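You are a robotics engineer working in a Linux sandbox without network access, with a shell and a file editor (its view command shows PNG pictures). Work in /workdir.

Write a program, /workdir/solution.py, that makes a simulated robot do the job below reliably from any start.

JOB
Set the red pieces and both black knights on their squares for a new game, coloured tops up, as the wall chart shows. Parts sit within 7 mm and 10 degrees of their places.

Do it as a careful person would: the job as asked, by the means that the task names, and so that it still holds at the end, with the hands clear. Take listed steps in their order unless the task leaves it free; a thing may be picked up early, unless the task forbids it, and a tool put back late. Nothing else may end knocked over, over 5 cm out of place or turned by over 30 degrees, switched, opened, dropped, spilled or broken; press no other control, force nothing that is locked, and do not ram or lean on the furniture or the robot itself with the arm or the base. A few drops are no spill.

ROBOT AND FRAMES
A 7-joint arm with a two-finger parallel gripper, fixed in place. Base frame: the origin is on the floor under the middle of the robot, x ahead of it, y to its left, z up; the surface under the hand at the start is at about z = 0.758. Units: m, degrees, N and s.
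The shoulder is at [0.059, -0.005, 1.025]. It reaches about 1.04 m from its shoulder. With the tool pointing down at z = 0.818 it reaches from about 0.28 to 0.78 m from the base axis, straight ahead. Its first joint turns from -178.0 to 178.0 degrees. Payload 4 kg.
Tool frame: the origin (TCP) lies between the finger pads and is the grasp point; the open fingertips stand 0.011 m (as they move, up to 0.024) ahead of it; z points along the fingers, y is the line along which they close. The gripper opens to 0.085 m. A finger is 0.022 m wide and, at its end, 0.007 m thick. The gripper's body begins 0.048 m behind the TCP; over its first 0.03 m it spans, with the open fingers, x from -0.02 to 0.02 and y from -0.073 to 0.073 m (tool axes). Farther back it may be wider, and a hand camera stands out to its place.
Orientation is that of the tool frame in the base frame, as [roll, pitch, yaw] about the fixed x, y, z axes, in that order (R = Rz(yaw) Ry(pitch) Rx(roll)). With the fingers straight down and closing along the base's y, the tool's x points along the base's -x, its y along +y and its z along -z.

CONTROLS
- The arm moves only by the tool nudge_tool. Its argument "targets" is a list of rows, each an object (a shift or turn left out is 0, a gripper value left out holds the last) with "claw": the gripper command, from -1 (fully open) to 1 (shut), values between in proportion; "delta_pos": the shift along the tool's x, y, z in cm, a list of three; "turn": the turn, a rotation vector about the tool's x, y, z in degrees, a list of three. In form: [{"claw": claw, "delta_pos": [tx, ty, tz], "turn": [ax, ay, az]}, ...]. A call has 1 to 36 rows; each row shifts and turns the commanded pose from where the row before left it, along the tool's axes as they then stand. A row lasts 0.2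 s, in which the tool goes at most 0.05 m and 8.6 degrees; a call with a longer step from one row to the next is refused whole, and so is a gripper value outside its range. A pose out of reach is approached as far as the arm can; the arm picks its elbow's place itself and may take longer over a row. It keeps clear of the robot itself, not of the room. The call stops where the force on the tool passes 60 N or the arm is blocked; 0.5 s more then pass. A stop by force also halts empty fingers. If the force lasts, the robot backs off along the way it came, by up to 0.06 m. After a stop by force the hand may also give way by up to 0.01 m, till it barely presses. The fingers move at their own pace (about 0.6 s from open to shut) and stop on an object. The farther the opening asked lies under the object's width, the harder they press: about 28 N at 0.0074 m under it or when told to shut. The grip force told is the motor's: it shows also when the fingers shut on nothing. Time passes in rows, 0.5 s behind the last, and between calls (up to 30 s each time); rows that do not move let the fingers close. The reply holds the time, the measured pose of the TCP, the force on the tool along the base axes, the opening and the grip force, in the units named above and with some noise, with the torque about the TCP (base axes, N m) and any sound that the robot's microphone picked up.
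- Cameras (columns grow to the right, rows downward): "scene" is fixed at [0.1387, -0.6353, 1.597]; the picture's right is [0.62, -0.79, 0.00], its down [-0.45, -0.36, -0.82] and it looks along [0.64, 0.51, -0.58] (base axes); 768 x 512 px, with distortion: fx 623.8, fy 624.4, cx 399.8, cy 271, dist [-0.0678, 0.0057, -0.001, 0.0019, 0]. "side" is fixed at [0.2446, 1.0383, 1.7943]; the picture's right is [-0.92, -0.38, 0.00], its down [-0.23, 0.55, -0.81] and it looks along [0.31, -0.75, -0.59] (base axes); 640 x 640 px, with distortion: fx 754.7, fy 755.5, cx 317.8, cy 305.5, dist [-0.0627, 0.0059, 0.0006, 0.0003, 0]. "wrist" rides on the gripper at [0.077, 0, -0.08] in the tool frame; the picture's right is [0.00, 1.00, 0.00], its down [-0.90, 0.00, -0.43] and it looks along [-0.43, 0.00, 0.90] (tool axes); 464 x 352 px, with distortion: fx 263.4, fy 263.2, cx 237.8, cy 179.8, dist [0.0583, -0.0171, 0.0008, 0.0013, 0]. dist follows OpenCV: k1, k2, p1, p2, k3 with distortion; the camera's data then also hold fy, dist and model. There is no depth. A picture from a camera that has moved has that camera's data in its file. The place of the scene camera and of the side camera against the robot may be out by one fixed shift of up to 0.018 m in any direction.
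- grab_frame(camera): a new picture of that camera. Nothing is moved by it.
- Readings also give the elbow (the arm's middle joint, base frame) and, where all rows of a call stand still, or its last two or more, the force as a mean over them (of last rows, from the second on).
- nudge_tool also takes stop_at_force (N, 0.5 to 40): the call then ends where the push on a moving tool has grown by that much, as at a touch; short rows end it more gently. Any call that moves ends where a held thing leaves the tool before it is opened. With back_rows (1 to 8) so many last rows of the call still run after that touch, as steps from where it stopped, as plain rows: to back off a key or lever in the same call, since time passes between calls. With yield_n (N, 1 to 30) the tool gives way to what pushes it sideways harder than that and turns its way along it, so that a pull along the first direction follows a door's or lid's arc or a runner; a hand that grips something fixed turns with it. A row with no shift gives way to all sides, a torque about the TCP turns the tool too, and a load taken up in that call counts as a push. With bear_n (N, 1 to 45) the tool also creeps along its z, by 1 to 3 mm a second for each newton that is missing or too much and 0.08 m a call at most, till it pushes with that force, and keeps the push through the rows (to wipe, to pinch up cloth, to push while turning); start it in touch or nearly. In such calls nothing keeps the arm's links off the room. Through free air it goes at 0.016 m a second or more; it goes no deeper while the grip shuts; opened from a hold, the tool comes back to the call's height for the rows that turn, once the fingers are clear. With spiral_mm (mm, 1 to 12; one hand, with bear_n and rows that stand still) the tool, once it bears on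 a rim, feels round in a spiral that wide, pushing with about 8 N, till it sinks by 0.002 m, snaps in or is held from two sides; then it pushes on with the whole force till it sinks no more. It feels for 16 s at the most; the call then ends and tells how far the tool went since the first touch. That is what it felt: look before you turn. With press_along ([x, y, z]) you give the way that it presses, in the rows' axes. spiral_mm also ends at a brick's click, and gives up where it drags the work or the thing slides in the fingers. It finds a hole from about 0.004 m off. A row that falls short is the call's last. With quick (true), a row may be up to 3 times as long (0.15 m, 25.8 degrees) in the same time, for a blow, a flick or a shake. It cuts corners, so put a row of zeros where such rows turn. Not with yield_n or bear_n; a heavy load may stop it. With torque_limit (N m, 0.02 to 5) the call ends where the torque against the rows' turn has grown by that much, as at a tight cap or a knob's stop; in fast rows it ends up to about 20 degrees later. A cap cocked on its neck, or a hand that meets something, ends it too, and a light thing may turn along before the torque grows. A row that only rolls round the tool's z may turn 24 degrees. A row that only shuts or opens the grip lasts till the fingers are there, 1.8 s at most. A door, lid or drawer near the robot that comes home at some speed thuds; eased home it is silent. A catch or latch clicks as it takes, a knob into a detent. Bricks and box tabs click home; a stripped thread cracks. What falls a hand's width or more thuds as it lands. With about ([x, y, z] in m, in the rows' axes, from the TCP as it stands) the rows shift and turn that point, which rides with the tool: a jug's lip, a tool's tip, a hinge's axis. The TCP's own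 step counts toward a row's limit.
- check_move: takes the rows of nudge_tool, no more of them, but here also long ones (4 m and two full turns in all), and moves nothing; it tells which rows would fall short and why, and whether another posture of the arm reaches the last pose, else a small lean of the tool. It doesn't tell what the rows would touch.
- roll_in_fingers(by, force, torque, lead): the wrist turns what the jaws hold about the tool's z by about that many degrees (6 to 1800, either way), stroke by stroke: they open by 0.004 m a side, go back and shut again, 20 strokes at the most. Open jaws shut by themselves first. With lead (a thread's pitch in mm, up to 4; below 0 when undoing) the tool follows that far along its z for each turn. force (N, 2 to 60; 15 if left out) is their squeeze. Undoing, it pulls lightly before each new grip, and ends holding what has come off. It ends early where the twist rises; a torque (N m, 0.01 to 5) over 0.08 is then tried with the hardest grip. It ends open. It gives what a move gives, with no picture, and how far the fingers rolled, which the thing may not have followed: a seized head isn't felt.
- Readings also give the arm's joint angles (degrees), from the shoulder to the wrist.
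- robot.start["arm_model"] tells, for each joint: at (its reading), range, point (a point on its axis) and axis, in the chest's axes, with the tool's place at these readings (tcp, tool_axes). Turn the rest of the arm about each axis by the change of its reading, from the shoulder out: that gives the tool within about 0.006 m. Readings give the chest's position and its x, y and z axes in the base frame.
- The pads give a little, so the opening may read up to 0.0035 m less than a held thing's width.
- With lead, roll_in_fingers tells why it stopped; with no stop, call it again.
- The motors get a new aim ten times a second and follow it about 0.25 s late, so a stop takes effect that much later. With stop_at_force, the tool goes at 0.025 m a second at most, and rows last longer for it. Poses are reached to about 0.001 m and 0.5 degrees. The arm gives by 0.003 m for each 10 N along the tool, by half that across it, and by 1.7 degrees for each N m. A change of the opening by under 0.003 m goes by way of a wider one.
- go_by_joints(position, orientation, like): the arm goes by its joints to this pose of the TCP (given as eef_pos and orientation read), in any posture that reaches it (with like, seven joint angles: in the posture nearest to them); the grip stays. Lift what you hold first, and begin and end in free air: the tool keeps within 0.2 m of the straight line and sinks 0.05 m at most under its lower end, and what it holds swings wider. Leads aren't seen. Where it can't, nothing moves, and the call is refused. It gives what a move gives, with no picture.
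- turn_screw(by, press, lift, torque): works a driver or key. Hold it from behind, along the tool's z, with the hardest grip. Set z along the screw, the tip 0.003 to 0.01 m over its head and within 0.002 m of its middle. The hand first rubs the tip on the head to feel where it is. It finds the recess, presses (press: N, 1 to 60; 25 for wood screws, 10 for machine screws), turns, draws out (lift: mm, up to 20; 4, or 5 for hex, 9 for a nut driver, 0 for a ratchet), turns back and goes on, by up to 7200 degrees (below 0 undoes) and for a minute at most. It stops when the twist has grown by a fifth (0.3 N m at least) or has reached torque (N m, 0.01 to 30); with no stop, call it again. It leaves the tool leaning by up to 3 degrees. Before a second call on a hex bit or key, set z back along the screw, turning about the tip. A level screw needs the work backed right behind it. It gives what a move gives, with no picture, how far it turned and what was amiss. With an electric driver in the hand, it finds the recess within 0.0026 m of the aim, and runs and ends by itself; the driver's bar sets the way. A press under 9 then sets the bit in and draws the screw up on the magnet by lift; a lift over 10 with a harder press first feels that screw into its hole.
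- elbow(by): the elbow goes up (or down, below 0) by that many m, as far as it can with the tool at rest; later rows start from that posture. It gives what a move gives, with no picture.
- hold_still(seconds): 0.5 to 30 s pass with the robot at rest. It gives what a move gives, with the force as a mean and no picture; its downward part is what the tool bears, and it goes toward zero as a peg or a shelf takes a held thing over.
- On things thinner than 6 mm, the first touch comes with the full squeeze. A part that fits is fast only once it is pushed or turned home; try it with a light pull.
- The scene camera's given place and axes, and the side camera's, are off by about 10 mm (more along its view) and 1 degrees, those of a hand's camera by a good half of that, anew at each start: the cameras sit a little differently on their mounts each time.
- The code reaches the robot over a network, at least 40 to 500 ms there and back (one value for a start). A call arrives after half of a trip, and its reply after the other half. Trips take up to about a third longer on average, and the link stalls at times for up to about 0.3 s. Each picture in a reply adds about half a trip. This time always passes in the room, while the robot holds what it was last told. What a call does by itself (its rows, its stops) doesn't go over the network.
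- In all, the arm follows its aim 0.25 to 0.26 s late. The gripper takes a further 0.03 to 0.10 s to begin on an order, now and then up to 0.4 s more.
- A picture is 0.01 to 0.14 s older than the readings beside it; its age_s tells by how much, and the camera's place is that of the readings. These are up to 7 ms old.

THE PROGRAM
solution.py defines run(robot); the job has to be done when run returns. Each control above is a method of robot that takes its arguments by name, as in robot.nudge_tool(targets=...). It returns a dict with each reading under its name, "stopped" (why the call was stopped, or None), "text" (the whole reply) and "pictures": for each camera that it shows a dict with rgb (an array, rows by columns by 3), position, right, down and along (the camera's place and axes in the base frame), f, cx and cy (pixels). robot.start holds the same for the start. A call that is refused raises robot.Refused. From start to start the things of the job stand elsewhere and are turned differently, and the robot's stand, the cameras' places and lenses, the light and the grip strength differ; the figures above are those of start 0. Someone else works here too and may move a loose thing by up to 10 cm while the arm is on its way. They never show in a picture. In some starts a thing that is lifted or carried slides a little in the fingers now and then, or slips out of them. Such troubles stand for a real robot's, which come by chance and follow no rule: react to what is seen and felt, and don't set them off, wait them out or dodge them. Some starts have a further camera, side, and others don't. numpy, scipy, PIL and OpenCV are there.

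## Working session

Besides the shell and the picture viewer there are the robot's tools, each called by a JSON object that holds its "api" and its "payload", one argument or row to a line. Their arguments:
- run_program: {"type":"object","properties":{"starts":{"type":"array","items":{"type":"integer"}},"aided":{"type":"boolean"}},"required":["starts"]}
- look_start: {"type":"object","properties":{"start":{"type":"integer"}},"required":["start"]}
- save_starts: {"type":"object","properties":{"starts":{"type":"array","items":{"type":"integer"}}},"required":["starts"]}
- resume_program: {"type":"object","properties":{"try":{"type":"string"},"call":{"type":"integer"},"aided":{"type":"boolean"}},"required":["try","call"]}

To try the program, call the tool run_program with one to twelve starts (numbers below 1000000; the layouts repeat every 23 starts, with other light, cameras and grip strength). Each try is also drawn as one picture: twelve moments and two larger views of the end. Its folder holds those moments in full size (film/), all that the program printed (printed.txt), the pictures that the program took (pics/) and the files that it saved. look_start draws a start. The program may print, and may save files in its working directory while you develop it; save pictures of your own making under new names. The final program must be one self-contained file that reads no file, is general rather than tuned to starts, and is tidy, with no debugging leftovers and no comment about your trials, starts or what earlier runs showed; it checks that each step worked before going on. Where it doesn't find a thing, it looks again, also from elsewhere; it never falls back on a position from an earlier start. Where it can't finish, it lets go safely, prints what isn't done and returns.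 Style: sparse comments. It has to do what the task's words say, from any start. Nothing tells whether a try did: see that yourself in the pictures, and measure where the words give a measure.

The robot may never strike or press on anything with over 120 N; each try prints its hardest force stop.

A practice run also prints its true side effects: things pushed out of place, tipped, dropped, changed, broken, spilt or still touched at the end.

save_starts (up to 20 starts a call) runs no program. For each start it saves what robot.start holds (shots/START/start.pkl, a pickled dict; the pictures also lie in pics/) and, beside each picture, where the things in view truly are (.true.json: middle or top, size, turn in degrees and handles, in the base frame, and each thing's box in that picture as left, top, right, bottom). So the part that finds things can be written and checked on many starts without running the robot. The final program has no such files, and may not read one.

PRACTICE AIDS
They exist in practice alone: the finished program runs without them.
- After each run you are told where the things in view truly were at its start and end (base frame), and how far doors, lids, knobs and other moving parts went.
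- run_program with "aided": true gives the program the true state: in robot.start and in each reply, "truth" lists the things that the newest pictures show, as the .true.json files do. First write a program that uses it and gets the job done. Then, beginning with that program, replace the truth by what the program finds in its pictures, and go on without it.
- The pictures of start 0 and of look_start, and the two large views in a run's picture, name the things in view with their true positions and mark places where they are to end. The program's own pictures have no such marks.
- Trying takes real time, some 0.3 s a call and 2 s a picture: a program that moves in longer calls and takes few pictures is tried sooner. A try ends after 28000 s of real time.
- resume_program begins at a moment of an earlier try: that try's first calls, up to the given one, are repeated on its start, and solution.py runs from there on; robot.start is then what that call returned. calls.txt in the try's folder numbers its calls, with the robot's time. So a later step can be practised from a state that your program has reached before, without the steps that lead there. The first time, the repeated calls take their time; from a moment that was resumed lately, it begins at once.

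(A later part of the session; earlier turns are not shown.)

```bash
cd /workdir && ls && wc -l src/*.py && cat runs/019_start909/dbg.txt | head -300
```

```text
build.py
cal1.py
cal2.py
col.py
dev_desk.py
dev_drop.py
dev_resume.py
kin.py
lg.py
mont.py
old_f_job.txt
pics
probe_base.py
runs
shots
show.py
solution.py
src
start0
state13.pkl
summ.py
t10.py
t11.py
t12.py
t13.py
t14.py
t2.py
t3.py
t4.py
t5.py
t6.py
t7.py
t8.py
t9.py
t_plan.py
t_vis.py
v
   38 src/a_head.py
   57 src/b_kinds.py
  251 src/c_view.py
  279 src/d_plan.py
  104 src/e_arm.py
  183 src/f_table.py
  367 src/g_job.py
 1279 total
   rows 8 miss [1.2 0.5 3.3] [0.1 0.3 0.1] w 0.0851 j [14.9, 29.6, -4.7, 83.5, 3.3, 46.6, -2.4]  
   pic 0
   rows 5 miss [ 0.   0.7 -1.6] [-0.1  0.3 -0.1] w 0.0851 j [18.6, 38.9, 4.8, 88.0, 4.2, 33.7, -18.4]  
   pic 1
   rows 12 miss [-1.   0.5 -0.5] [-0.   0.1  0.1] w 0.0851 j [4.6, 53.0, -15.4, 53.4, 12.6, 74.9, 42.5]  
   pic 2
   rows 9 miss [-0.7  0.4 -1.4] [-0.2 -0.1  0.1] w 0.0851 j [-36.8, 59.2, -45.3, 75.1, -2.8, 51.5, 87.3]  
   pic 3
   rows 15 miss [ 0.6 -0.5 -1.1] [-0.1 -0.1 -0.3] w 0.0851 j [13.8, 50.5, 2.3, 56.8, -2.8, 77.8, -11.2]  
   pic 4
   rows 10 miss [-0.4  0.1 -2. ] [-0.2 -0.2  0.1] w 0.0851 j [18.8, 52.9, 13.8, 52.7, -11.3, 75.8, -57.5]  
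   pic 5
   rows 8 miss [-1.4 -1.5  0.8] [ 0.1  0.  -0.1] w 0.0851 j [53.5, 54.8, 35.2, 69.9, 7.8, 61.8, -94.9]  
   pic 6
   rows 12 miss [-0.7  1.3 -0.1] [ 0.2 -0.  -0.1] w 0.0851 j [2.3, 36.6, -5.2, 89.4, 7.0, 39.3, -10.8]  
   pic 7
calibration [-6.4 -5.4 -0.4] [-0.1 -0.2 -0.6] [698.9 199.6 776.8] 0.1 [21, 21, 21, 15, 21, 21, 18]
   rows 11 miss [0.9 1.6 0.4] [ 0.2 -0.2 -0.1] w 0.0851 j [26.7, 54.9, -11.5, 43.6, 10.8, 62.3, -4.4]  
   pic 8
   rows 6 miss [-1.   0.3  0.2] [0.1 0.1 0. ] w 0.0851 j [29.4, 35.4, -13.2, 82.9, 11.8, 42.8, -8.7]  
   pic 9
   rows 8 miss [ 0.7 -3.4 -0.6] [-0.  -0.1 -0.2] w 0.0851 j [12.0, 24.9, -9.4, 100.9, 7.3, 34.7, -5.6]  
   pic 10
   rows 6 miss [-2.3  0.3  0.3] [-0.3  0.1  0.2] w 0.0851 j [12.0, 41.7, -7.0, 70.0, 6.9, 48.6, -4.8]  
   pic 11
   rows 9 miss [1.  1.7 1.1] [0.3 0.2 0.1] w 0.0851 j [-8.0, 38.7, -4.1, 75.4, 3.4, 45.8, -2.3]  
   pic 12
   rows 7 miss [ 1.   2.1 -2.1] [-0.   0.3 -0.2] w 0.0851 j [-10.6, 18.1, -4.2, 112.1, 3.0, 29.6, -2.6]  
   pic 13
survey 32 []
   rows 5 miss [-1.9 -0.2  0.9] [0.  0.  0.2] w 0.0851 j [-2.4, 27.3, -5.4, 105.3, 5.5, 27.6, -4.9]  
   pic 14
   rows 6 miss [ 1.  -0.9  0.1] [-0.1 -0.1 -0. ] w 0.0287 j [3.5, 44.1, 1.9, 74.8, 0.6, 56.6, -21.7]  
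   rows 8 miss [ 0.1 -0.5  0.7] [-0.1 -0.1 -0. ] w 0.0287 j [3.5, 45.7, 1.9, 76.6, 0.6, 53.2, -21.7]  
   pic 15
  hover shift [ 0.2 -0.   0. ] -0.2 True
   rows 11 miss [-0.  -1.   0.6] [-0.1 -0.1 -0. ] w 0.0287 j [3.6, 48.9, 2.0, 78.5, 0.5, 48.1, -21.8]  
   rows 4 miss [-0.6 -0.2  0.6] [-0.1  0.  -0. ] w 0.0183 j [3.7, 48.8, 2.0, 78.7, 0.5, 47.9, -21.9]  
  gripped 0.0183 of 0.0184 33.0
   rows 21 miss [-1.4  0.2  0.3] [0.2 0.  0.1] w 0.0183 j [-10.4, 25.9, -5.2, 116.0, 2.8, 33.4, 3.5]  
   rows 33 miss [-0.1 -0.1  7.9] [0.2 0.  0.1] w 0.0183 j [-9.3, 34.3, -3.8, 118.9, 3.7, 22.0, 2.7] stopped in row 27: the force on the tool changed by as much as was asked; the commanded pose now lies on the row's line, as far along as the tool got 
   rows 2 miss [ 0.1 -0.1  0. ] [0.2 0.  0. ] w 0.0183 j [-9.3, 34.3, -3.8, 118.8, 3.7, 22.0, 2.7]  
desk dz -17.129974777707947
   rows 4 miss [0.1 0.  0.1] [-0.1  0.4 -0.1] w 0.0285 j [-8.7, 34.1, -3.4, 119.3, 4.0, 21.3, 2.3]  
   rows 6 miss [1.3 0.4 0.3] [-0.2 -0.3 -0.1] w 0.0285 j [-8.8, 31.4, -3.7, 117.6, 3.7, 26.4, 2.5]  
   rows 8 miss [-1.4  0.3 -0.4] [-0.2 -0.1 -0.1] w 0.0285 j [-9.7, 23.9, -4.7, 114.7, 2.7, 36.7, 3.3]  
   rows 10 miss [-0.3 -2.   1. ] [-0.   0.1  0.1] w 0.0852 j [-2.4, 47.7, -2.4, 65.9, 2.4, 46.3, -1.4]  
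   pic 16
   rows 5 miss [1.2 0.4 0.4] [ 0.1  0.1 -0.2] w 0.0286 j [1.9, 62.8, 3.9, 36.5, 0.8, 66.2, -16.4]  
   rows 9 miss [0.1 1.5 0.7] [ 0.1  0.1 -0.2] w 0.0286 j [2.0, 63.9, 3.9, 39.6, 0.8, 62.0, -16.7]  
   pic 17
  hover shift [0.5 0.  0. ] 0.1 True
   rows 11 miss [ 0.1  0.7 -0.5] [ 0.1  0.1 -0.2] w 0.0286 j [2.0, 66.4, 3.9, 41.9, 0.7, 57.2, -16.8]  
   rows 4 miss [ 0.2  0.6 -0.3] [ 0.1  0.1 -0.2] w 0.0189 j [2.0, 66.4, 3.9, 41.9, 0.7, 57.2, -16.8]  
  gripped 0.0189 of 0.019 32.6
topple Pose(position=([0.4, 0.1, 0.8]), yaw=1.7453292519943295, lean=(-0.3490658503988659))
   rows 27 miss [0.8 0.9 0.2] [0.1 0.1 0.2] w 0.0189 j [18.6, 32.5, -17.4, 105.4, 33.1, 57.0, 43.9]  
   rows 9 miss [-1.2 -0.4  0.6] [0.1 0.1 0.3] w 0.0189 j [21.1, 39.8, -13.9, 109.0, 38.4, 47.3, 36.9]  
   rows 4 miss [-0.7  0.4  0.5] [-0.1  0.1 -0.2] w 0.0405 j [21.1, 39.9, -14.0, 109.0, 38.6, 47.2, 37.2]  
   rows 8 miss [ 0.1  0.4 -0.3] [-0.1  0.1 -0.2] w 0.0405 j [21.1, 40.0, -14.0, 108.9, 38.7, 47.2, 37.2]  
   rows 6 miss [ 0.   0.4 -0.2] [-0.1  0.1 -0.2] w 0.0405 j [20.3, 37.5, -15.2, 108.2, 36.9, 50.1, 39.4]  
   rows 7 miss [1.4 0.2 1.3] [0.1 0.1 0.3] w 0.0405 j [18.4, 32.2, -17.5, 105.2, 33.0, 57.4, 44.3]  
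search [520.  -40.  757.8] [('rook', True, 1), ('bishop', True, 1)]
   rows 18 miss [0.1 0.7 1.2] [ 0.   0.1 -0.2] w 0.0853 j [-3.7, 19.2, 1.7, 123.8, -1.7, 21.9, 1.9]  
   pic 18
search [470.   80.  757.8] [('rook', True, 1)]
   rows 5 miss [-0.2  0.8 -1.1] [-0.2 -0.   0.3] w 0.0853 j [9.2, 17.8, -2.3, 124.0, 2.0, 28.3, -2.3]  
   pic 19
search [580.   80.  757.8] [('rook', True, 1)]
   rows 5 miss [ 0.7 -1.3  0.5] [-0.1  0.1 -0.2] w 0.0853 j [7.4, 25.8, -1.5, 112.3, 1.6, 26.9, -1.0]  
   pic 20
search [525.  175.3 757.8] [('rook', True, 1)]
   rows 5 miss [ 0.6 -1.  -1. ] [-0.2  0.  -0. ] w 0.0853 j [17.4, 23.2, -3.9, 117.6, 4.3, 24.3, -3.8]  
   pic 21
search [415.  175.3 757.8] [('rook', True, 1)]
   rows 4 miss [ 0.4 -0.1 -0.4] [-0.1 -0.   0. ] w 0.0853 j [19.1, 18.4, -4.7, 126.0, 4.8, 20.8, -4.6]  
   pic 22
search [360.   80.  757.8] [('rook', True, 1)]
   rows 5 miss [-0.2  0.7  1. ] [ 0.  -0.2 -0.1] w 0.0853 j [9.1, 17.6, -2.2, 123.7, 1.4, 28.9, -1.3]  
   pic 23
search [415.  -15.3 757.8] [('rook', True, 1)]
   rows 5 miss [-1.1  0.2  1.9] [-0.  -0.1  0.1] w 0.0853 j [-0.7, 16.5, 2.0, 125.2, -1.3, 28.5, 1.4]  
   pic 24
search [525.  -15.3 757.8] [('rook', True, 1)]
   rows 4 miss [-1.1 -0.6  0.4] [-0.1 -0.   0.3] w 0.0853 j [-0.7, 19.6, 1.8, 123.5, -1.7, 22.0, 1.6]  
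   pic 25
search [ 532.  -204.7  757.8] [('rook', True, 1)]
   rows 7 miss [0.8 1.5 0.8] [ 0.1 -0.1  0.1] w 0.0853 j [-18.6, 24.4, 6.5, 114.6, -6.6, 26.3, 6.1]  
   pic 26
search [ 532.  -104.7  757.8] [('rook', True, 1)]
   rows 5 miss [-0.5  0.6  0.5] [-0.  -0.1  0.1] w 0.0853 j [-9.4, 21.4, 4.1, 120.2, -4.0, 23.6, 3.9]  
   pic 27
search [532.   -4.7 757.8] [('rook', True, 1)]
   rows 5 miss [-0.4  0.6 -0.5] [-0.1  0.   0.2] w 0.0853 j [0.5, 20.4, 1.4, 122.2, -1.3, 22.4, 1.1]  
   pic 28
search [532.   95.3 757.8] [('rook', True, 1)]
   rows 5 miss [-0.3  0.4 -1.6] [-0.   0.   0.1] w 0.0853 j [10.1, 21.6, -1.4, 120.5, 1.3, 22.8, -1.2]  
   pic 29
search [532.  195.3 757.8] [('rook', True, 1)]
   rows 5 miss [ 0.3 -1.3  0. ] [ 0. -0. -0.] w 0.0853 j [19.1, 24.4, -3.9, 115.1, 3.6, 25.6, -3.0]  
   pic 30
search [532.  295.3 757.8] [('rook', True, 1)]
   rows 5 miss [-1.2  0.1 -0.7] [ 0.1 -0.2 -0.1] w 0.0853 j [27.7, 29.1, -5.8, 106.5, 5.6, 29.8, -4.9]  
   pic 31
fallen rook [448.  125.2 755.3] 105 1.09
== raise rook 161.5
   rows 7 miss [-2.5 -2.1 -1.5] [-0.   0.   0.1] w 0.0853 j [29.3, 21.7, -6.9, 123.9, 6.3, 24.6, -6.1]  
   pic 32
  plan [448.8 107.9 755.3] score 1.6 depth 0.002 lean -30 yaw 104>80 gaps 0.005 0.007 goal [796.9 215.5 776.8] 80 False 60
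   rows 17 miss [ 2.6  0.9 -0.2] [-0.1 -0.2 -0.2] w 0.0284 j [31.3, 35.9, -12.5, 103.1, 38.3, 63.4, 37.9]  
   rows 21 miss [-0.7  2.2  0.8] [-0.1 -0.2 -0.2] w 0.0284 j [33.9, 46.1, -9.3, 106.1, 43.8, 52.6, 28.6]  
   rows 3 miss [-0.3  0.5 -0.3] [-0.1 -0.1 -0.2] w 0.0284 j [33.8, 46.1, -9.2, 106.3, 43.9, 52.3, 28.5]  
   rows 4 miss [-0.2  0.6 -0.2] [-0.1 -0.1 -0.2] w 0.0189 j [33.8, 46.1, -9.2, 106.3, 43.9, 52.3, 28.5]  
  gripped 0.0189 of 0.019 34.2
   rows 33 miss [ 1.  -1.3  1.8] [-0.1  0.2 -0.2] w 0.0189 j [-18.1, 79.7, -49.2, 39.3, -13.5, 63.6, 93.8]  
   pic 33
   rows 3 miss [-0.1 -0.3  0.4] [-0.1  0.2 -0.2] w 0.0189 j [-18.1, 79.7, -49.2, 39.8, -13.5, 63.2, 93.9]  
   rows 27 miss [ 0.9 -0.8 14.2] [ 0.  -0.2  0.1] w 0.0189 j [-17.4, 84.8, -48.6, 37.8, -13.0, 62.1, 97.2] stopped in row 18: the force on the tool changed by as much as was asked; the commanded pose now lies on the row's line, as far along as the tool got 
  touch dz 6.2
   rows 2 miss [-1.   1.1 -0.1] [0.1 0.  0. ] w 0.0189 j [-17.5, 84.6, -48.6, 38.4, -13.0, 61.7, 97.2]  
   rows 4 miss [-0.2  0.4 -0.1] [0.1 0.  0. ] w 0.0335 j [-17.4, 84.7, -48.6, 38.0, -13.0, 62.0, 97.2]  
   rows 6 miss [-1.  -0.1  0.6] [0. 0. 0.] w 0.0335 j [-17.8, 82.6, -48.7, 39.0, -13.2, 62.4, 95.8]  
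   rows 5 miss [-0.7  1.5 -0.3] [0. 0. 0.] w 0.0335 j [-17.8, 79.9, -48.7, 39.3, -13.5, 63.5, 93.6]  
   rows 19 miss [-0.3 -1.  -0.4] [0.4 0.2 0.1] w 0.0851 j [14.0, 46.7, -3.9, 64.7, 3.3, 48.5, -1.7]  
   pic 34
  after [-0.1  5.5  0. ] 1.4 True
== B1 205.3
   rows 8 miss [ 0.6 -1.4 -1. ] [-0.2  0.1  0.2] w 0.0851 j [29.7, 38.7, -6.6, 84.1, 7.4, 37.4, -5.7]  
   pic 35
  plan [637.6 385.5 757.8] score 5.9 depth 0.013 lean 25 yaw 63>-15 gaps 0.005 0.002 goal [768.8 299.4 776.8] 3 False 25
   rows 7 miss [0.4 0.3 0.1] [-0.1  0.2  0.1] w 0.0302 j [13.6, 49.6, -25.7, 74.7, 8.4, 37.5, 29.6]  
   rows 8 miss [-0.9  1.4 -0.2] [-0.2  0.2  0.1] w 0.0302 j [13.9, 51.5, -25.1, 76.2, 8.8, 34.3, 29.6]  
   pic 36
  hover shift [-0.2  0.1  0. ] -0.6 True
   rows 10 miss [0.5 0.5 0.7] [-0.2  0.2  0.1] w 0.0302 j [14.1, 54.4, -24.4, 77.2, 9.5, 30.4, 30.0]  
   rows 4 miss [-0.4  0.4  0.6] [-0.2  0.2  0.1] w 0.0197 j [14.2, 54.3, -24.4, 77.4, 9.4, 30.3, 29.9]  
  gripped 0.0197 of 0.0197 32.7
   rows 22 miss [ 0.9  0.6 -0.1] [ 0.1 -0.2 -0.3] w 0.0197 j [35.7, 58.7, 15.8, 45.8, 4.1, 58.3, -45.7]  
   pic 37
   rows 27 miss [0.3 0.4 9.2] [ 0.2 -0.2 -0.3] w 0.0197 j [36.2, 62.1, 16.0, 50.2, 4.1, 50.9, -47.4] stopped in row 21: the force on the tool changed by as much as was asked; the commanded pose now lies on the row's line, as far along as the tool got 
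  touch dz 1.2
   rows 2 miss [ 0.1 -0.2  0. ] [-0. -0.  0.] w 0.0197 j [36.2, 62.1, 16.1, 50.1, 4.1, 50.9, -47.4]  
   pic 38
  down [-0.7  0.5] 1.008 1.0
   rows 4 miss [-0.2 -0.3  0. ] [-0.1  0.   0.5] w 0.0246 j [36.3, 62.2, 16.2, 50.0, 4.1, 51.1, -47.9]  
   rows 6 miss [-0.3 -0.7  0.3] [0.1 0.  0. ] w 0.0246 j [36.0, 60.5, 16.0, 49.3, 4.2, 53.1, -46.8]  
   rows 4 miss [ 0.  -0.3 -0.1] [0.1 0.  0. ] w 0.0246 j [35.9, 59.6, 15.9, 47.9, 4.1, 55.4, -46.3]  
   pic 39
  after [-1.2 -0.3  0. ] -1.9 True
== G1 239.4
   rows 10 miss [-1.1  0.7 -1.7] [-0.2  0.1  0.1] w 0.0851 j [30.8, 33.2, -7.3, 95.1, 8.6, 32.1, -7.4]  
   pic 40
  plan [584.2 374.2 757.8] score 4.4 depth 0.008 lean 5 yaw 10>18 gaps 0.005 0.003 goal [628.8 299.2 776.8] 0 False 5
   rows 7 miss [-0.5  1.1 -0. ] [-0.3 -0.2  0.1] w 0.0297 j [37.0, 50.9, 0.7, 60.5, 2.1, 64.5, -27.7]  
   rows 8 miss [-0.2 -0.  -0.5] [-0.3 -0.2  0.1] w 0.0297 j [36.9, 52.4, 0.7, 62.4, 2.1, 61.1, -27.7]  
   pic 41
  hover shift [-0.1 -0.1  0. ] -0.1 True
   rows 8 miss [ 0.4 -0.1  0.4] [-0.   0.1  0.1] w 0.0297 j [36.8, 54.0, 0.7, 64.4, 2.1, 57.0, -27.8]  
   rows 4 miss [-0.2  0.7  0.8] [-0.   0.2  0.1] w 0.0196 j [36.9, 54.0, 0.7, 64.5, 2.1, 56.9, -27.9]  
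  gripped 0.0196 of 0.0197 32.1
   rows 14 miss [ 1.3 -0.7  1. ] [-0.2  0.  -0. ] w 0.0196 j [27.1, 48.8, -2.0, 59.4, 2.9, 67.0, -11.4]  
   pic 42
   rows 3 miss [ 0.3  0.4 -0.3] [-0.2 -0.   0.1] w 0.0196 j [27.2, 48.8, -2.0, 59.6, 2.9, 66.8, -11.5]  
   rows 27 miss [-1.   0.3  9.6] [-0.2 -0.   0.1] w 0.0196 j [27.3, 52.2, -1.9, 64.4, 3.1, 58.6, -11.8] stopped in row 21: the force on the tool changed by as much as was asked; the commanded pose now lies on the row's line, as far along as the tool got 
  touch dz 1.6
   rows 2 miss [ 0.2 -0.1  0. ] [ 0.2 -0.2 -0. ] w 0.0196 j [26.9, 52.3, -2.2, 64.1, 2.8, 58.9, -11.5]  
   pic 43
  down [-2.  -0.6] 1.006 1.0
   rows 7 miss [-0.7  0.5 -1.4] [ 0.2 -0.3 -0. ] w 0.0196 j [27.0, 52.4, -2.2, 63.4, 2.8, 59.6, -11.5]  
   rows 15 miss [ 0.2 -0.2  9.6] [ 0.2 -0.3  0.1] w 0.0196 j [26.9, 52.6, -2.2, 63.4, 2.8, 59.3, -11.4] stopped in row 9: the force on the tool changed by as much as was asked; the commanded pose now lies on the row's line, as far along as the tool got 
  touch dz 1.6
   rows 2 miss [-0.1  0.1  0. ] [-0.2  0.3 -0.1] w 0.0196 j [27.2, 52.5, -1.9, 63.7, 3.1, 59.0, -11.8]  
   pic 44
  down [0.4 0.1] 1.004 1.0
   rows 4 miss [0.  0.1 0. ] [-0.2  0.3  0. ] w 0.0251 j [27.2, 52.5, -1.9, 63.7, 3.1, 59.0, -11.8]  
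   rows 6 miss [-1.4  0.   0.5] [-0.2  0.3  0. ] w 0.0251 j [27.3, 50.9, -2.0, 62.6, 3.0, 61.7, -11.7]  
   rows 3 miss [-0.9  0.5  0.6] [ 0.   0.3 -0.4] w 0.0251 j [27.0, 50.3, -2.2, 61.8, 2.9, 63.1, -11.2]  
   pic 45
  after [0.7 0.2 0. ] -0.7 True
== A8 282.0
   rows 6 miss [-0.4 -0.8 -0.8] [ 0.2 -0.  -0.4] w 0.0855 j [15.0, 47.0, -3.1, 64.1, 2.7, 49.0, -1.0]  
   pic 46
  plan [796.8 221.3 776.8] score 0.2 depth 0.020 lean 20 yaw -9>0 gaps 0.005 0.003 goal [797.1 100.  776.8] 0 False 20
   rows 6 miss [ 0.6  0.3 -0. ] [-0.  0.  0.] w 0.0288 j [23.9, 59.9, 9.3, 44.6, 1.8, 58.3, -29.8]  
   rows 5 miss [ 0.9  0.5 -0.4] [-0.  0.  0.] w 0.0288 j [23.9, 60.5, 9.3, 45.4, 1.8, 56.9, -30.0]  
   pic 47
  hover shift [-0.3 -0.3  0. ] -0.8 True
   rows 11 miss [ 0.5  1.2 -0.3] [-0.  0.  0.] w 0.0288 j [24.1, 62.9, 9.4, 48.0, 1.8, 51.9, -30.7]  
   rows 4 miss [0.5 1.2 0. ] [-0.  0.  0.] w 0.0188 j [24.1, 62.9, 9.4, 48.0, 1.8, 52.0, -30.7]  
  gripped 0.0188 of 0.019 33.5
   rows 16 miss [ 0.1  0.5 -0.1] [-0.1  0.  -0.1] w 0.0188 j [10.2, 56.3, 2.5, 60.3, 1.4, 43.7, -9.8]  
   pic 48
   rows 17 miss [ 0.2 -0.2  8.2] [-0.1  0.  -0.1] w 0.0188 j [10.1, 57.1, 2.6, 60.9, 1.4, 42.3, -9.8] stopped in row 13: the force on the tool changed by as much as was asked; the commanded pose now lies on the row's line, as far along as the tool got 
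  touch dz 0.2
   rows 2 miss [0. 0. 0.] [-0.1  0.  -0. ] w 0.0188 j [10.1, 57.1, 2.6, 60.9, 1.4, 42.3, -9.8]  
   pic 49
  down [-0.5 -0.2] 0.975 1.0
   rows 4 miss [-0.7 -0.7 -0.1] [-0.1  0.  -0. ] w 0.0254 j [10.0, 57.0, 2.5, 61.1, 1.4, 42.1, -9.7]  
   rows 6 miss [ 0.2  0.8 -0.3] [-0.1  0.  -0. ] w 0.0254 j [10.1, 55.7, 2.5, 59.7, 1.4, 44.9, -9.7]  
   rows 5 miss [-0.8 -0.7 -0.1] [0.2 0.2 0.2] w 0.0254 j [9.7, 53.4, 2.2, 58.8, 1.2, 47.9, -9.3]  
   pic 50
  after [-0.6 -0.5  0. ] -0.5 True
== A7 312.1
   rows 8 miss [ 0.8 -1.7 -1.9] [0.2 0.1 0.1] w 0.0847 j [-10.2, 43.6, 0.9, 76.1, -1.5, 40.2, 1.4]  
   pic 51
  plan [ 779.1 -130.5  757.8] score 3.4 depth 0.022 lean 25 yaw -11>-60 gaps 0.005 0.003 goal [797.  128.  776.8] 0 False 25
   rows 4 miss [ 0.1  0.3 -0.5] [-0.  -0.2  0. ] w 0.0284 j [-9.1, 48.3, 2.0, 71.7, -1.6, 35.2, -0.3]  
   rows 10 miss [-1.   1.6  0.4] [-0.  -0.2  0. ] w 0.0284 j [-9.0, 50.8, 1.9, 73.7, -1.7, 30.7, -0.3]  
   pic 52
  hover shift [-0.3  0.2  0. ] 0.8 True
   rows 12 miss [-1.4  1.1  0.7] [-0.  -0.2  0. ] w 0.0284 j [-9.2, 54.5, 1.7, 75.1, -1.8, 25.6, -0.2]  
   rows 3 miss [-0.1  0.1 -0.1] [-0.  -0.2  0. ] w 0.0284 j [-9.2, 54.7, 1.7, 74.8, -1.8, 25.7, -0.1]  
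   rows 4 miss [-0.2  0.1 -0.1] [-0.  -0.1  0. ] w 0.0186 j [-9.2, 54.7, 1.7, 74.8, -1.8, 25.7, -0.1]  
  gripped 0.0186 of 0.0184 34.0
   rows 21 miss [1.3 0.2 0.8] [0.2 0.1 0.2] w 0.0186 j [26.6, 71.6, 32.1, 24.9, -6.0, 80.1, -76.4]  
   pic 53
   rows 24 miss [-0.3 -0.   9.2] [0.2 0.  0.2] w 0.0186 j [27.6, 73.5, 31.7, 29.9, -6.0, 73.9, -77.7] stopped in row 19: the force on the tool changed by as much as was asked; the commanded pose now lies on the row's line, as far along as the tool got 
  touch dz 1.2
   rows 2 miss [-0.6 -0.2  0.4] [-0.1  0.2 -0.2] w 0.0186 j [27.5, 73.8, 31.8, 29.0, -5.9, 74.9, -77.7]  
   pic 54
  down [-1.3 -1.1] 1.013 1.0
   rows 6 miss [-0.3  0.3 -0.5] [-0.1  0.2 -0.2] w 0.0186 j [27.2, 74.2, 31.8, 27.2, -5.9, 76.1, -77.7]  
   rows 14 miss [0.1 0.9 9.3] [-0.2  0.2 -0.1] w 0.0186 j [27.2, 74.6, 31.7, 27.0, -5.9, 76.0, -77.9] stopped in row 9: the force on the tool changed by as much as was asked; the commanded pose now lies on the row's line, as far along as the tool got 
  touch dz 1.3
   rows 2 miss [ 0.2 -0.1  0. ] [-0.2  0.  -0.1] w 0.0186 j [27.2, 74.6, 31.7, 27.0, -5.9, 76.0, -77.9]  
   pic 55
  down [1.  0.7] 1.013 1.0
   rows 4 miss [ 0.2 -0.1  0. ] [ 0.2 -0.1  0.2] w 0.0242 j [27.4, 74.0, 31.7, 28.6, -6.0, 74.7, -77.9]  
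   rows 6 miss [ 0.3 -0.4  0.1] [ 0.2 -0.1  0.2] w 0.0242 j [27.1, 72.7, 31.6, 27.1, -5.8, 77.1, -77.3]  
   rows 6 miss [ 0.5  0.  -0.1] [-0.1 -0.   0. ] w 0.0242 j [25.8, 72.1, 31.7, 21.0, -5.5, 83.6, -76.3]  
   pic 56
  after [1.2 0.2 0. ] -3.2 True
== B8 354.7
   rows 11 miss [-0.6 -1.  -0.7] [ 0.1 -0.1  0.1] w 0.0853 j [-11.7, 23.7, 1.6, 111.8, -2.1, 24.6, 2.2]  
   pic 57
  plan [ 605.1 -120.9  757.8] score 0.9 depth 0.021 lean 15 yaw -7>18 gaps 0.005 0.003 goal [769.1  99.9 776.8] 0 False 15
   rows 4 miss [-0.4 -0.4 -0.5] [ 0.3 -0.1  0. ] w 0.03 j [-15.0, 34.1, -1.5, 97.4, -2.1, 33.8, 8.5]  
   rows 8 miss [ 0.6 -0.1 -0.3] [ 0.3 -0.1  0. ] w 0.03 j [-15.0, 36.5, -1.5, 98.6, -2.2, 30.1, 8.6]  
   pic 58
  hover shift [ 0.3 -0.1  0. ] 0.3 True
   rows 11 miss [-0.9  0.5  0.6] [ 0.3 -0.1  0. ] w 0.03 j [-15.1, 40.5, -1.7, 100.6, -2.3, 24.1, 8.8]  
   rows 4 miss [-0.1  1.3  0.7] [-0.1 -0.3 -0.1] w 0.0197 j [-14.3, 40.6, -1.1, 100.3, -2.0, 24.6, 8.3]  
  gripped 0.0197 of 0.0197 31.9
   rows 21 miss [-0.8 -1.4 -0.1] [-0.   0.  -0.2] w 0.0197 j [3.8, 53.2, -6.0, 58.1, 2.3, 54.2, 10.5]  
   pic 59
   rows 3 miss [ 0.3 -0.5 -1.3] [ 0.1 -0.  -0.2] w 0.0197 j [3.8, 53.4, -6.0, 57.7, 2.3, 54.3, 10.4]  
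   rows 24 miss [-0.   0.7  9.9] [ 0.1 -0.1 -0.2] w 0.0197 j [4.0, 56.2, -5.8, 60.4, 2.4, 48.9, 10.4] stopped in row 17: the force on the tool changed by as much as was asked; the commanded pose now lies on the row's line, as far along as the tool got 
  touch dz 1.9
   rows 2 miss [0.2 0.  0. ] [ 0.   0.1 -0. ] w 0.0197 j [3.9, 56.2, -5.8, 60.4, 2.4, 48.9, 10.4]  
   pic 60
  down [-0.3  0.2] 0.997 1.0
   rows 4 miss [0.2 0.  0. ] [-0.1  0.1  0.5] w 0.0253 j [4.1, 56.2, -5.6, 60.4, 2.4, 48.8, 9.8]  
   rows 6 miss [-1.1 -0.1 -0.2] [ 0.   0.1 -0. ] w 0.0253 j [3.9, 54.6, -5.9, 59.6, 2.4, 51.3, 10.3]  
   rows 4 miss [-1.  -0.5 -0.7] [ 0.   0.1 -0. ] w 0.0253 j [3.9, 53.2, -5.9, 58.1, 2.3, 54.1, 10.3]  
   pic 61
  after [ 0.3 -0.1  0. ] 0.2 True
== B7 390.4
   rows 6 miss [0.1 1.  1.1] [-0.1 -0.1  0.1] w 0.0851 j [0.1, 37.1, -0.1, 88.7, 0.5, 34.3, -0.6]  
   pic 62
  plan [735.7   1.4 757.8] score 2.6 depth 0.022 lean 15 yaw -10>-45 gaps 0.005 0.0025 goal [769.  127.9 776.8] 0 False 15
   rows 4 miss [ 0.6  0.4 -1. ] [-0.2 -0.   0.1] w 0.0288 j [4.3, 47.0, 5.1, 70.9, -0.8, 47.6, -10.9]  
   rows 10 miss [-0.3 -0.3 -0.2] [-0.2 -0.   0.1] w 0.0288 j [4.2, 49.4, 5.0, 73.1, -0.9, 42.9, -10.9]  
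   pic 63
  hover shift [ 0.2 -0.   0. ] 3.0 True
   rows 11 miss [-0.8 -0.5  0.2] [-0.2 -0.   0.1] w 0.0288 j [4.2, 52.7, 4.9, 74.8, -1.1, 37.9, -11.0]  
   rows 4 miss [-0.4 -0.2  0.6] [-0.2 -0.   0.1] w 0.0184 j [4.2, 52.7, 4.9, 74.7, -1.1, 38.0, -11.1]  
  gripped 0.0184 of 0.0184 35.4
   rows 15 miss [ 1.1  1.2 -0.7] [ 0.4  0.1 -0.3] w 0.0184 j [22.9, 60.8, 19.6, 43.8, -4.6, 68.7, -57.5]  
   pic 64
   rows 3 miss [-0.3  0.2 -0.1] [0.2 0.1 0.2] w 0.0184 j [23.0, 60.6, 19.7, 44.1, -4.6, 68.7, -57.9]  
   rows 25 miss [-1.4 -0.5  9.9] [0.1 0.  0.1] w 0.0184 j [23.2, 63.4, 19.4, 47.6, -4.8, 62.7, -58.5] stopped in row 21: the force on the tool changed by as much as was asked; the commanded pose now lies on the row's line, as far along as the tool got 
  touch dz 1.9
   rows 2 miss [0.1 0.  0. ] [ 0.1 -0.   0. ] w 0.0184 j [23.2, 63.4, 19.4, 47.6, -4.8, 62.7, -58.5]  
   pic 65
  down [-1.4 -1.7] 1.007 1.0
   rows 7 miss [-0.4  0.7 -0.6] [-0.4  0.  -0.1] w 0.0184 j [23.3, 63.8, 19.5, 46.0, -4.7, 64.3, -58.7]  
   rows 15 miss [0.7 0.1 9.8] [-0.3  0.  -0. ] w 0.0184 j [23.2, 64.2, 19.5, 45.8, -4.7, 64.1, -58.7] stopped in row 9: the force on the tool changed by as much as was asked; the commanded pose now lies on the row's line, as far along as the tool got 
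  touch dz 1.8
   rows 2 miss [-0.1  0.   0.1] [ 0.2 -0.   0. ] w 0.0184 j [23.2, 63.7, 19.4, 46.8, -4.9, 63.2, -58.6]  
   pic 66
  down [0.3 0.2] 1.008 1.0
   rows 4 miss [ 0.  -0.1  0.1] [ 0.2 -0.   0. ] w 0.0232 j [23.2, 63.7, 19.4, 46.8, -4.9, 63.2, -58.6]  
   rows 6 miss [-1.2  0.6  0.6] [ 0.2 -0.   0. ] w 0.0232 j [23.2, 62.2, 19.5, 45.9, -4.7, 65.5, -58.4]  
   rows 5 miss [-0.1 -0.1 -0.9] [ 0.2 -0.   0. ] w 0.0228 j [22.8, 60.6, 19.6, 42.9, -4.5, 69.9, -57.9]  
   pic 67
  after [0.6 0.4 0. ] -6.7 True
== C8 431.2
   rows 9 miss [ 1.3 -2.8 -0.6] [ 0.1 -0.2 -0.2] w 0.085 j [-0.6, 32.0, -1.3, 96.5, 0.9, 31.7, -0.1]  
   pic 68
  plan [694.1   8.3 757.8] score 0.1 depth 0.020 lean 10 yaw -18>0 gaps 0.005 0.003 goal [741.1  99.9 776.8] 0 False 10
   rows 6 miss [-1.7  1.9 -0.4] [-0.1 -0.1 -0.2] w 0.0287 j [6.3, 45.7, 7.0, 72.4, -2.0, 52.9, -18.8]  
   rows 8 miss [ 1.7 -0.2  0.9] [ 0.  -0.1 -0.2] w 0.0287 j [6.0, 47.7, 6.9, 73.1, -2.2, 50.1, -18.6]  
   pic 69
  hover shift [0.1 0.  0. ] 0.0 True
   rows 11 miss [0.2 0.3 0.6] [ 0.  -0.1 -0.2] w 0.0287 j [6.0, 50.7, 6.7, 75.3, -2.5, 45.0, -18.7]  
   rows 4 miss [0.4 0.2 0.8] [-0.1 -0.1  0.3] w 0.0183 j [6.2, 50.7, 6.9, 75.3, -2.5, 44.9, -19.1]  
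  gripped 0.0183 of 0.0184 34.8
   rows 14 miss [ 1.  -0.4 -0.3] [0.2 0.  0.2] w 0.0183 j [9.6, 52.6, 1.9, 56.5, -0.2, 61.0, -8.7]  
   pic 70
   rows 25 miss [-0.4  0.   9.9] [0.1 0.  0.3] w 0.0183 j [9.7, 55.5, 1.9, 60.1, -0.2, 54.5, -8.8] stopped in row 18: the force on the tool changed by as much as was asked; the commanded pose now lies on the row's line, as far along as the tool got 
```

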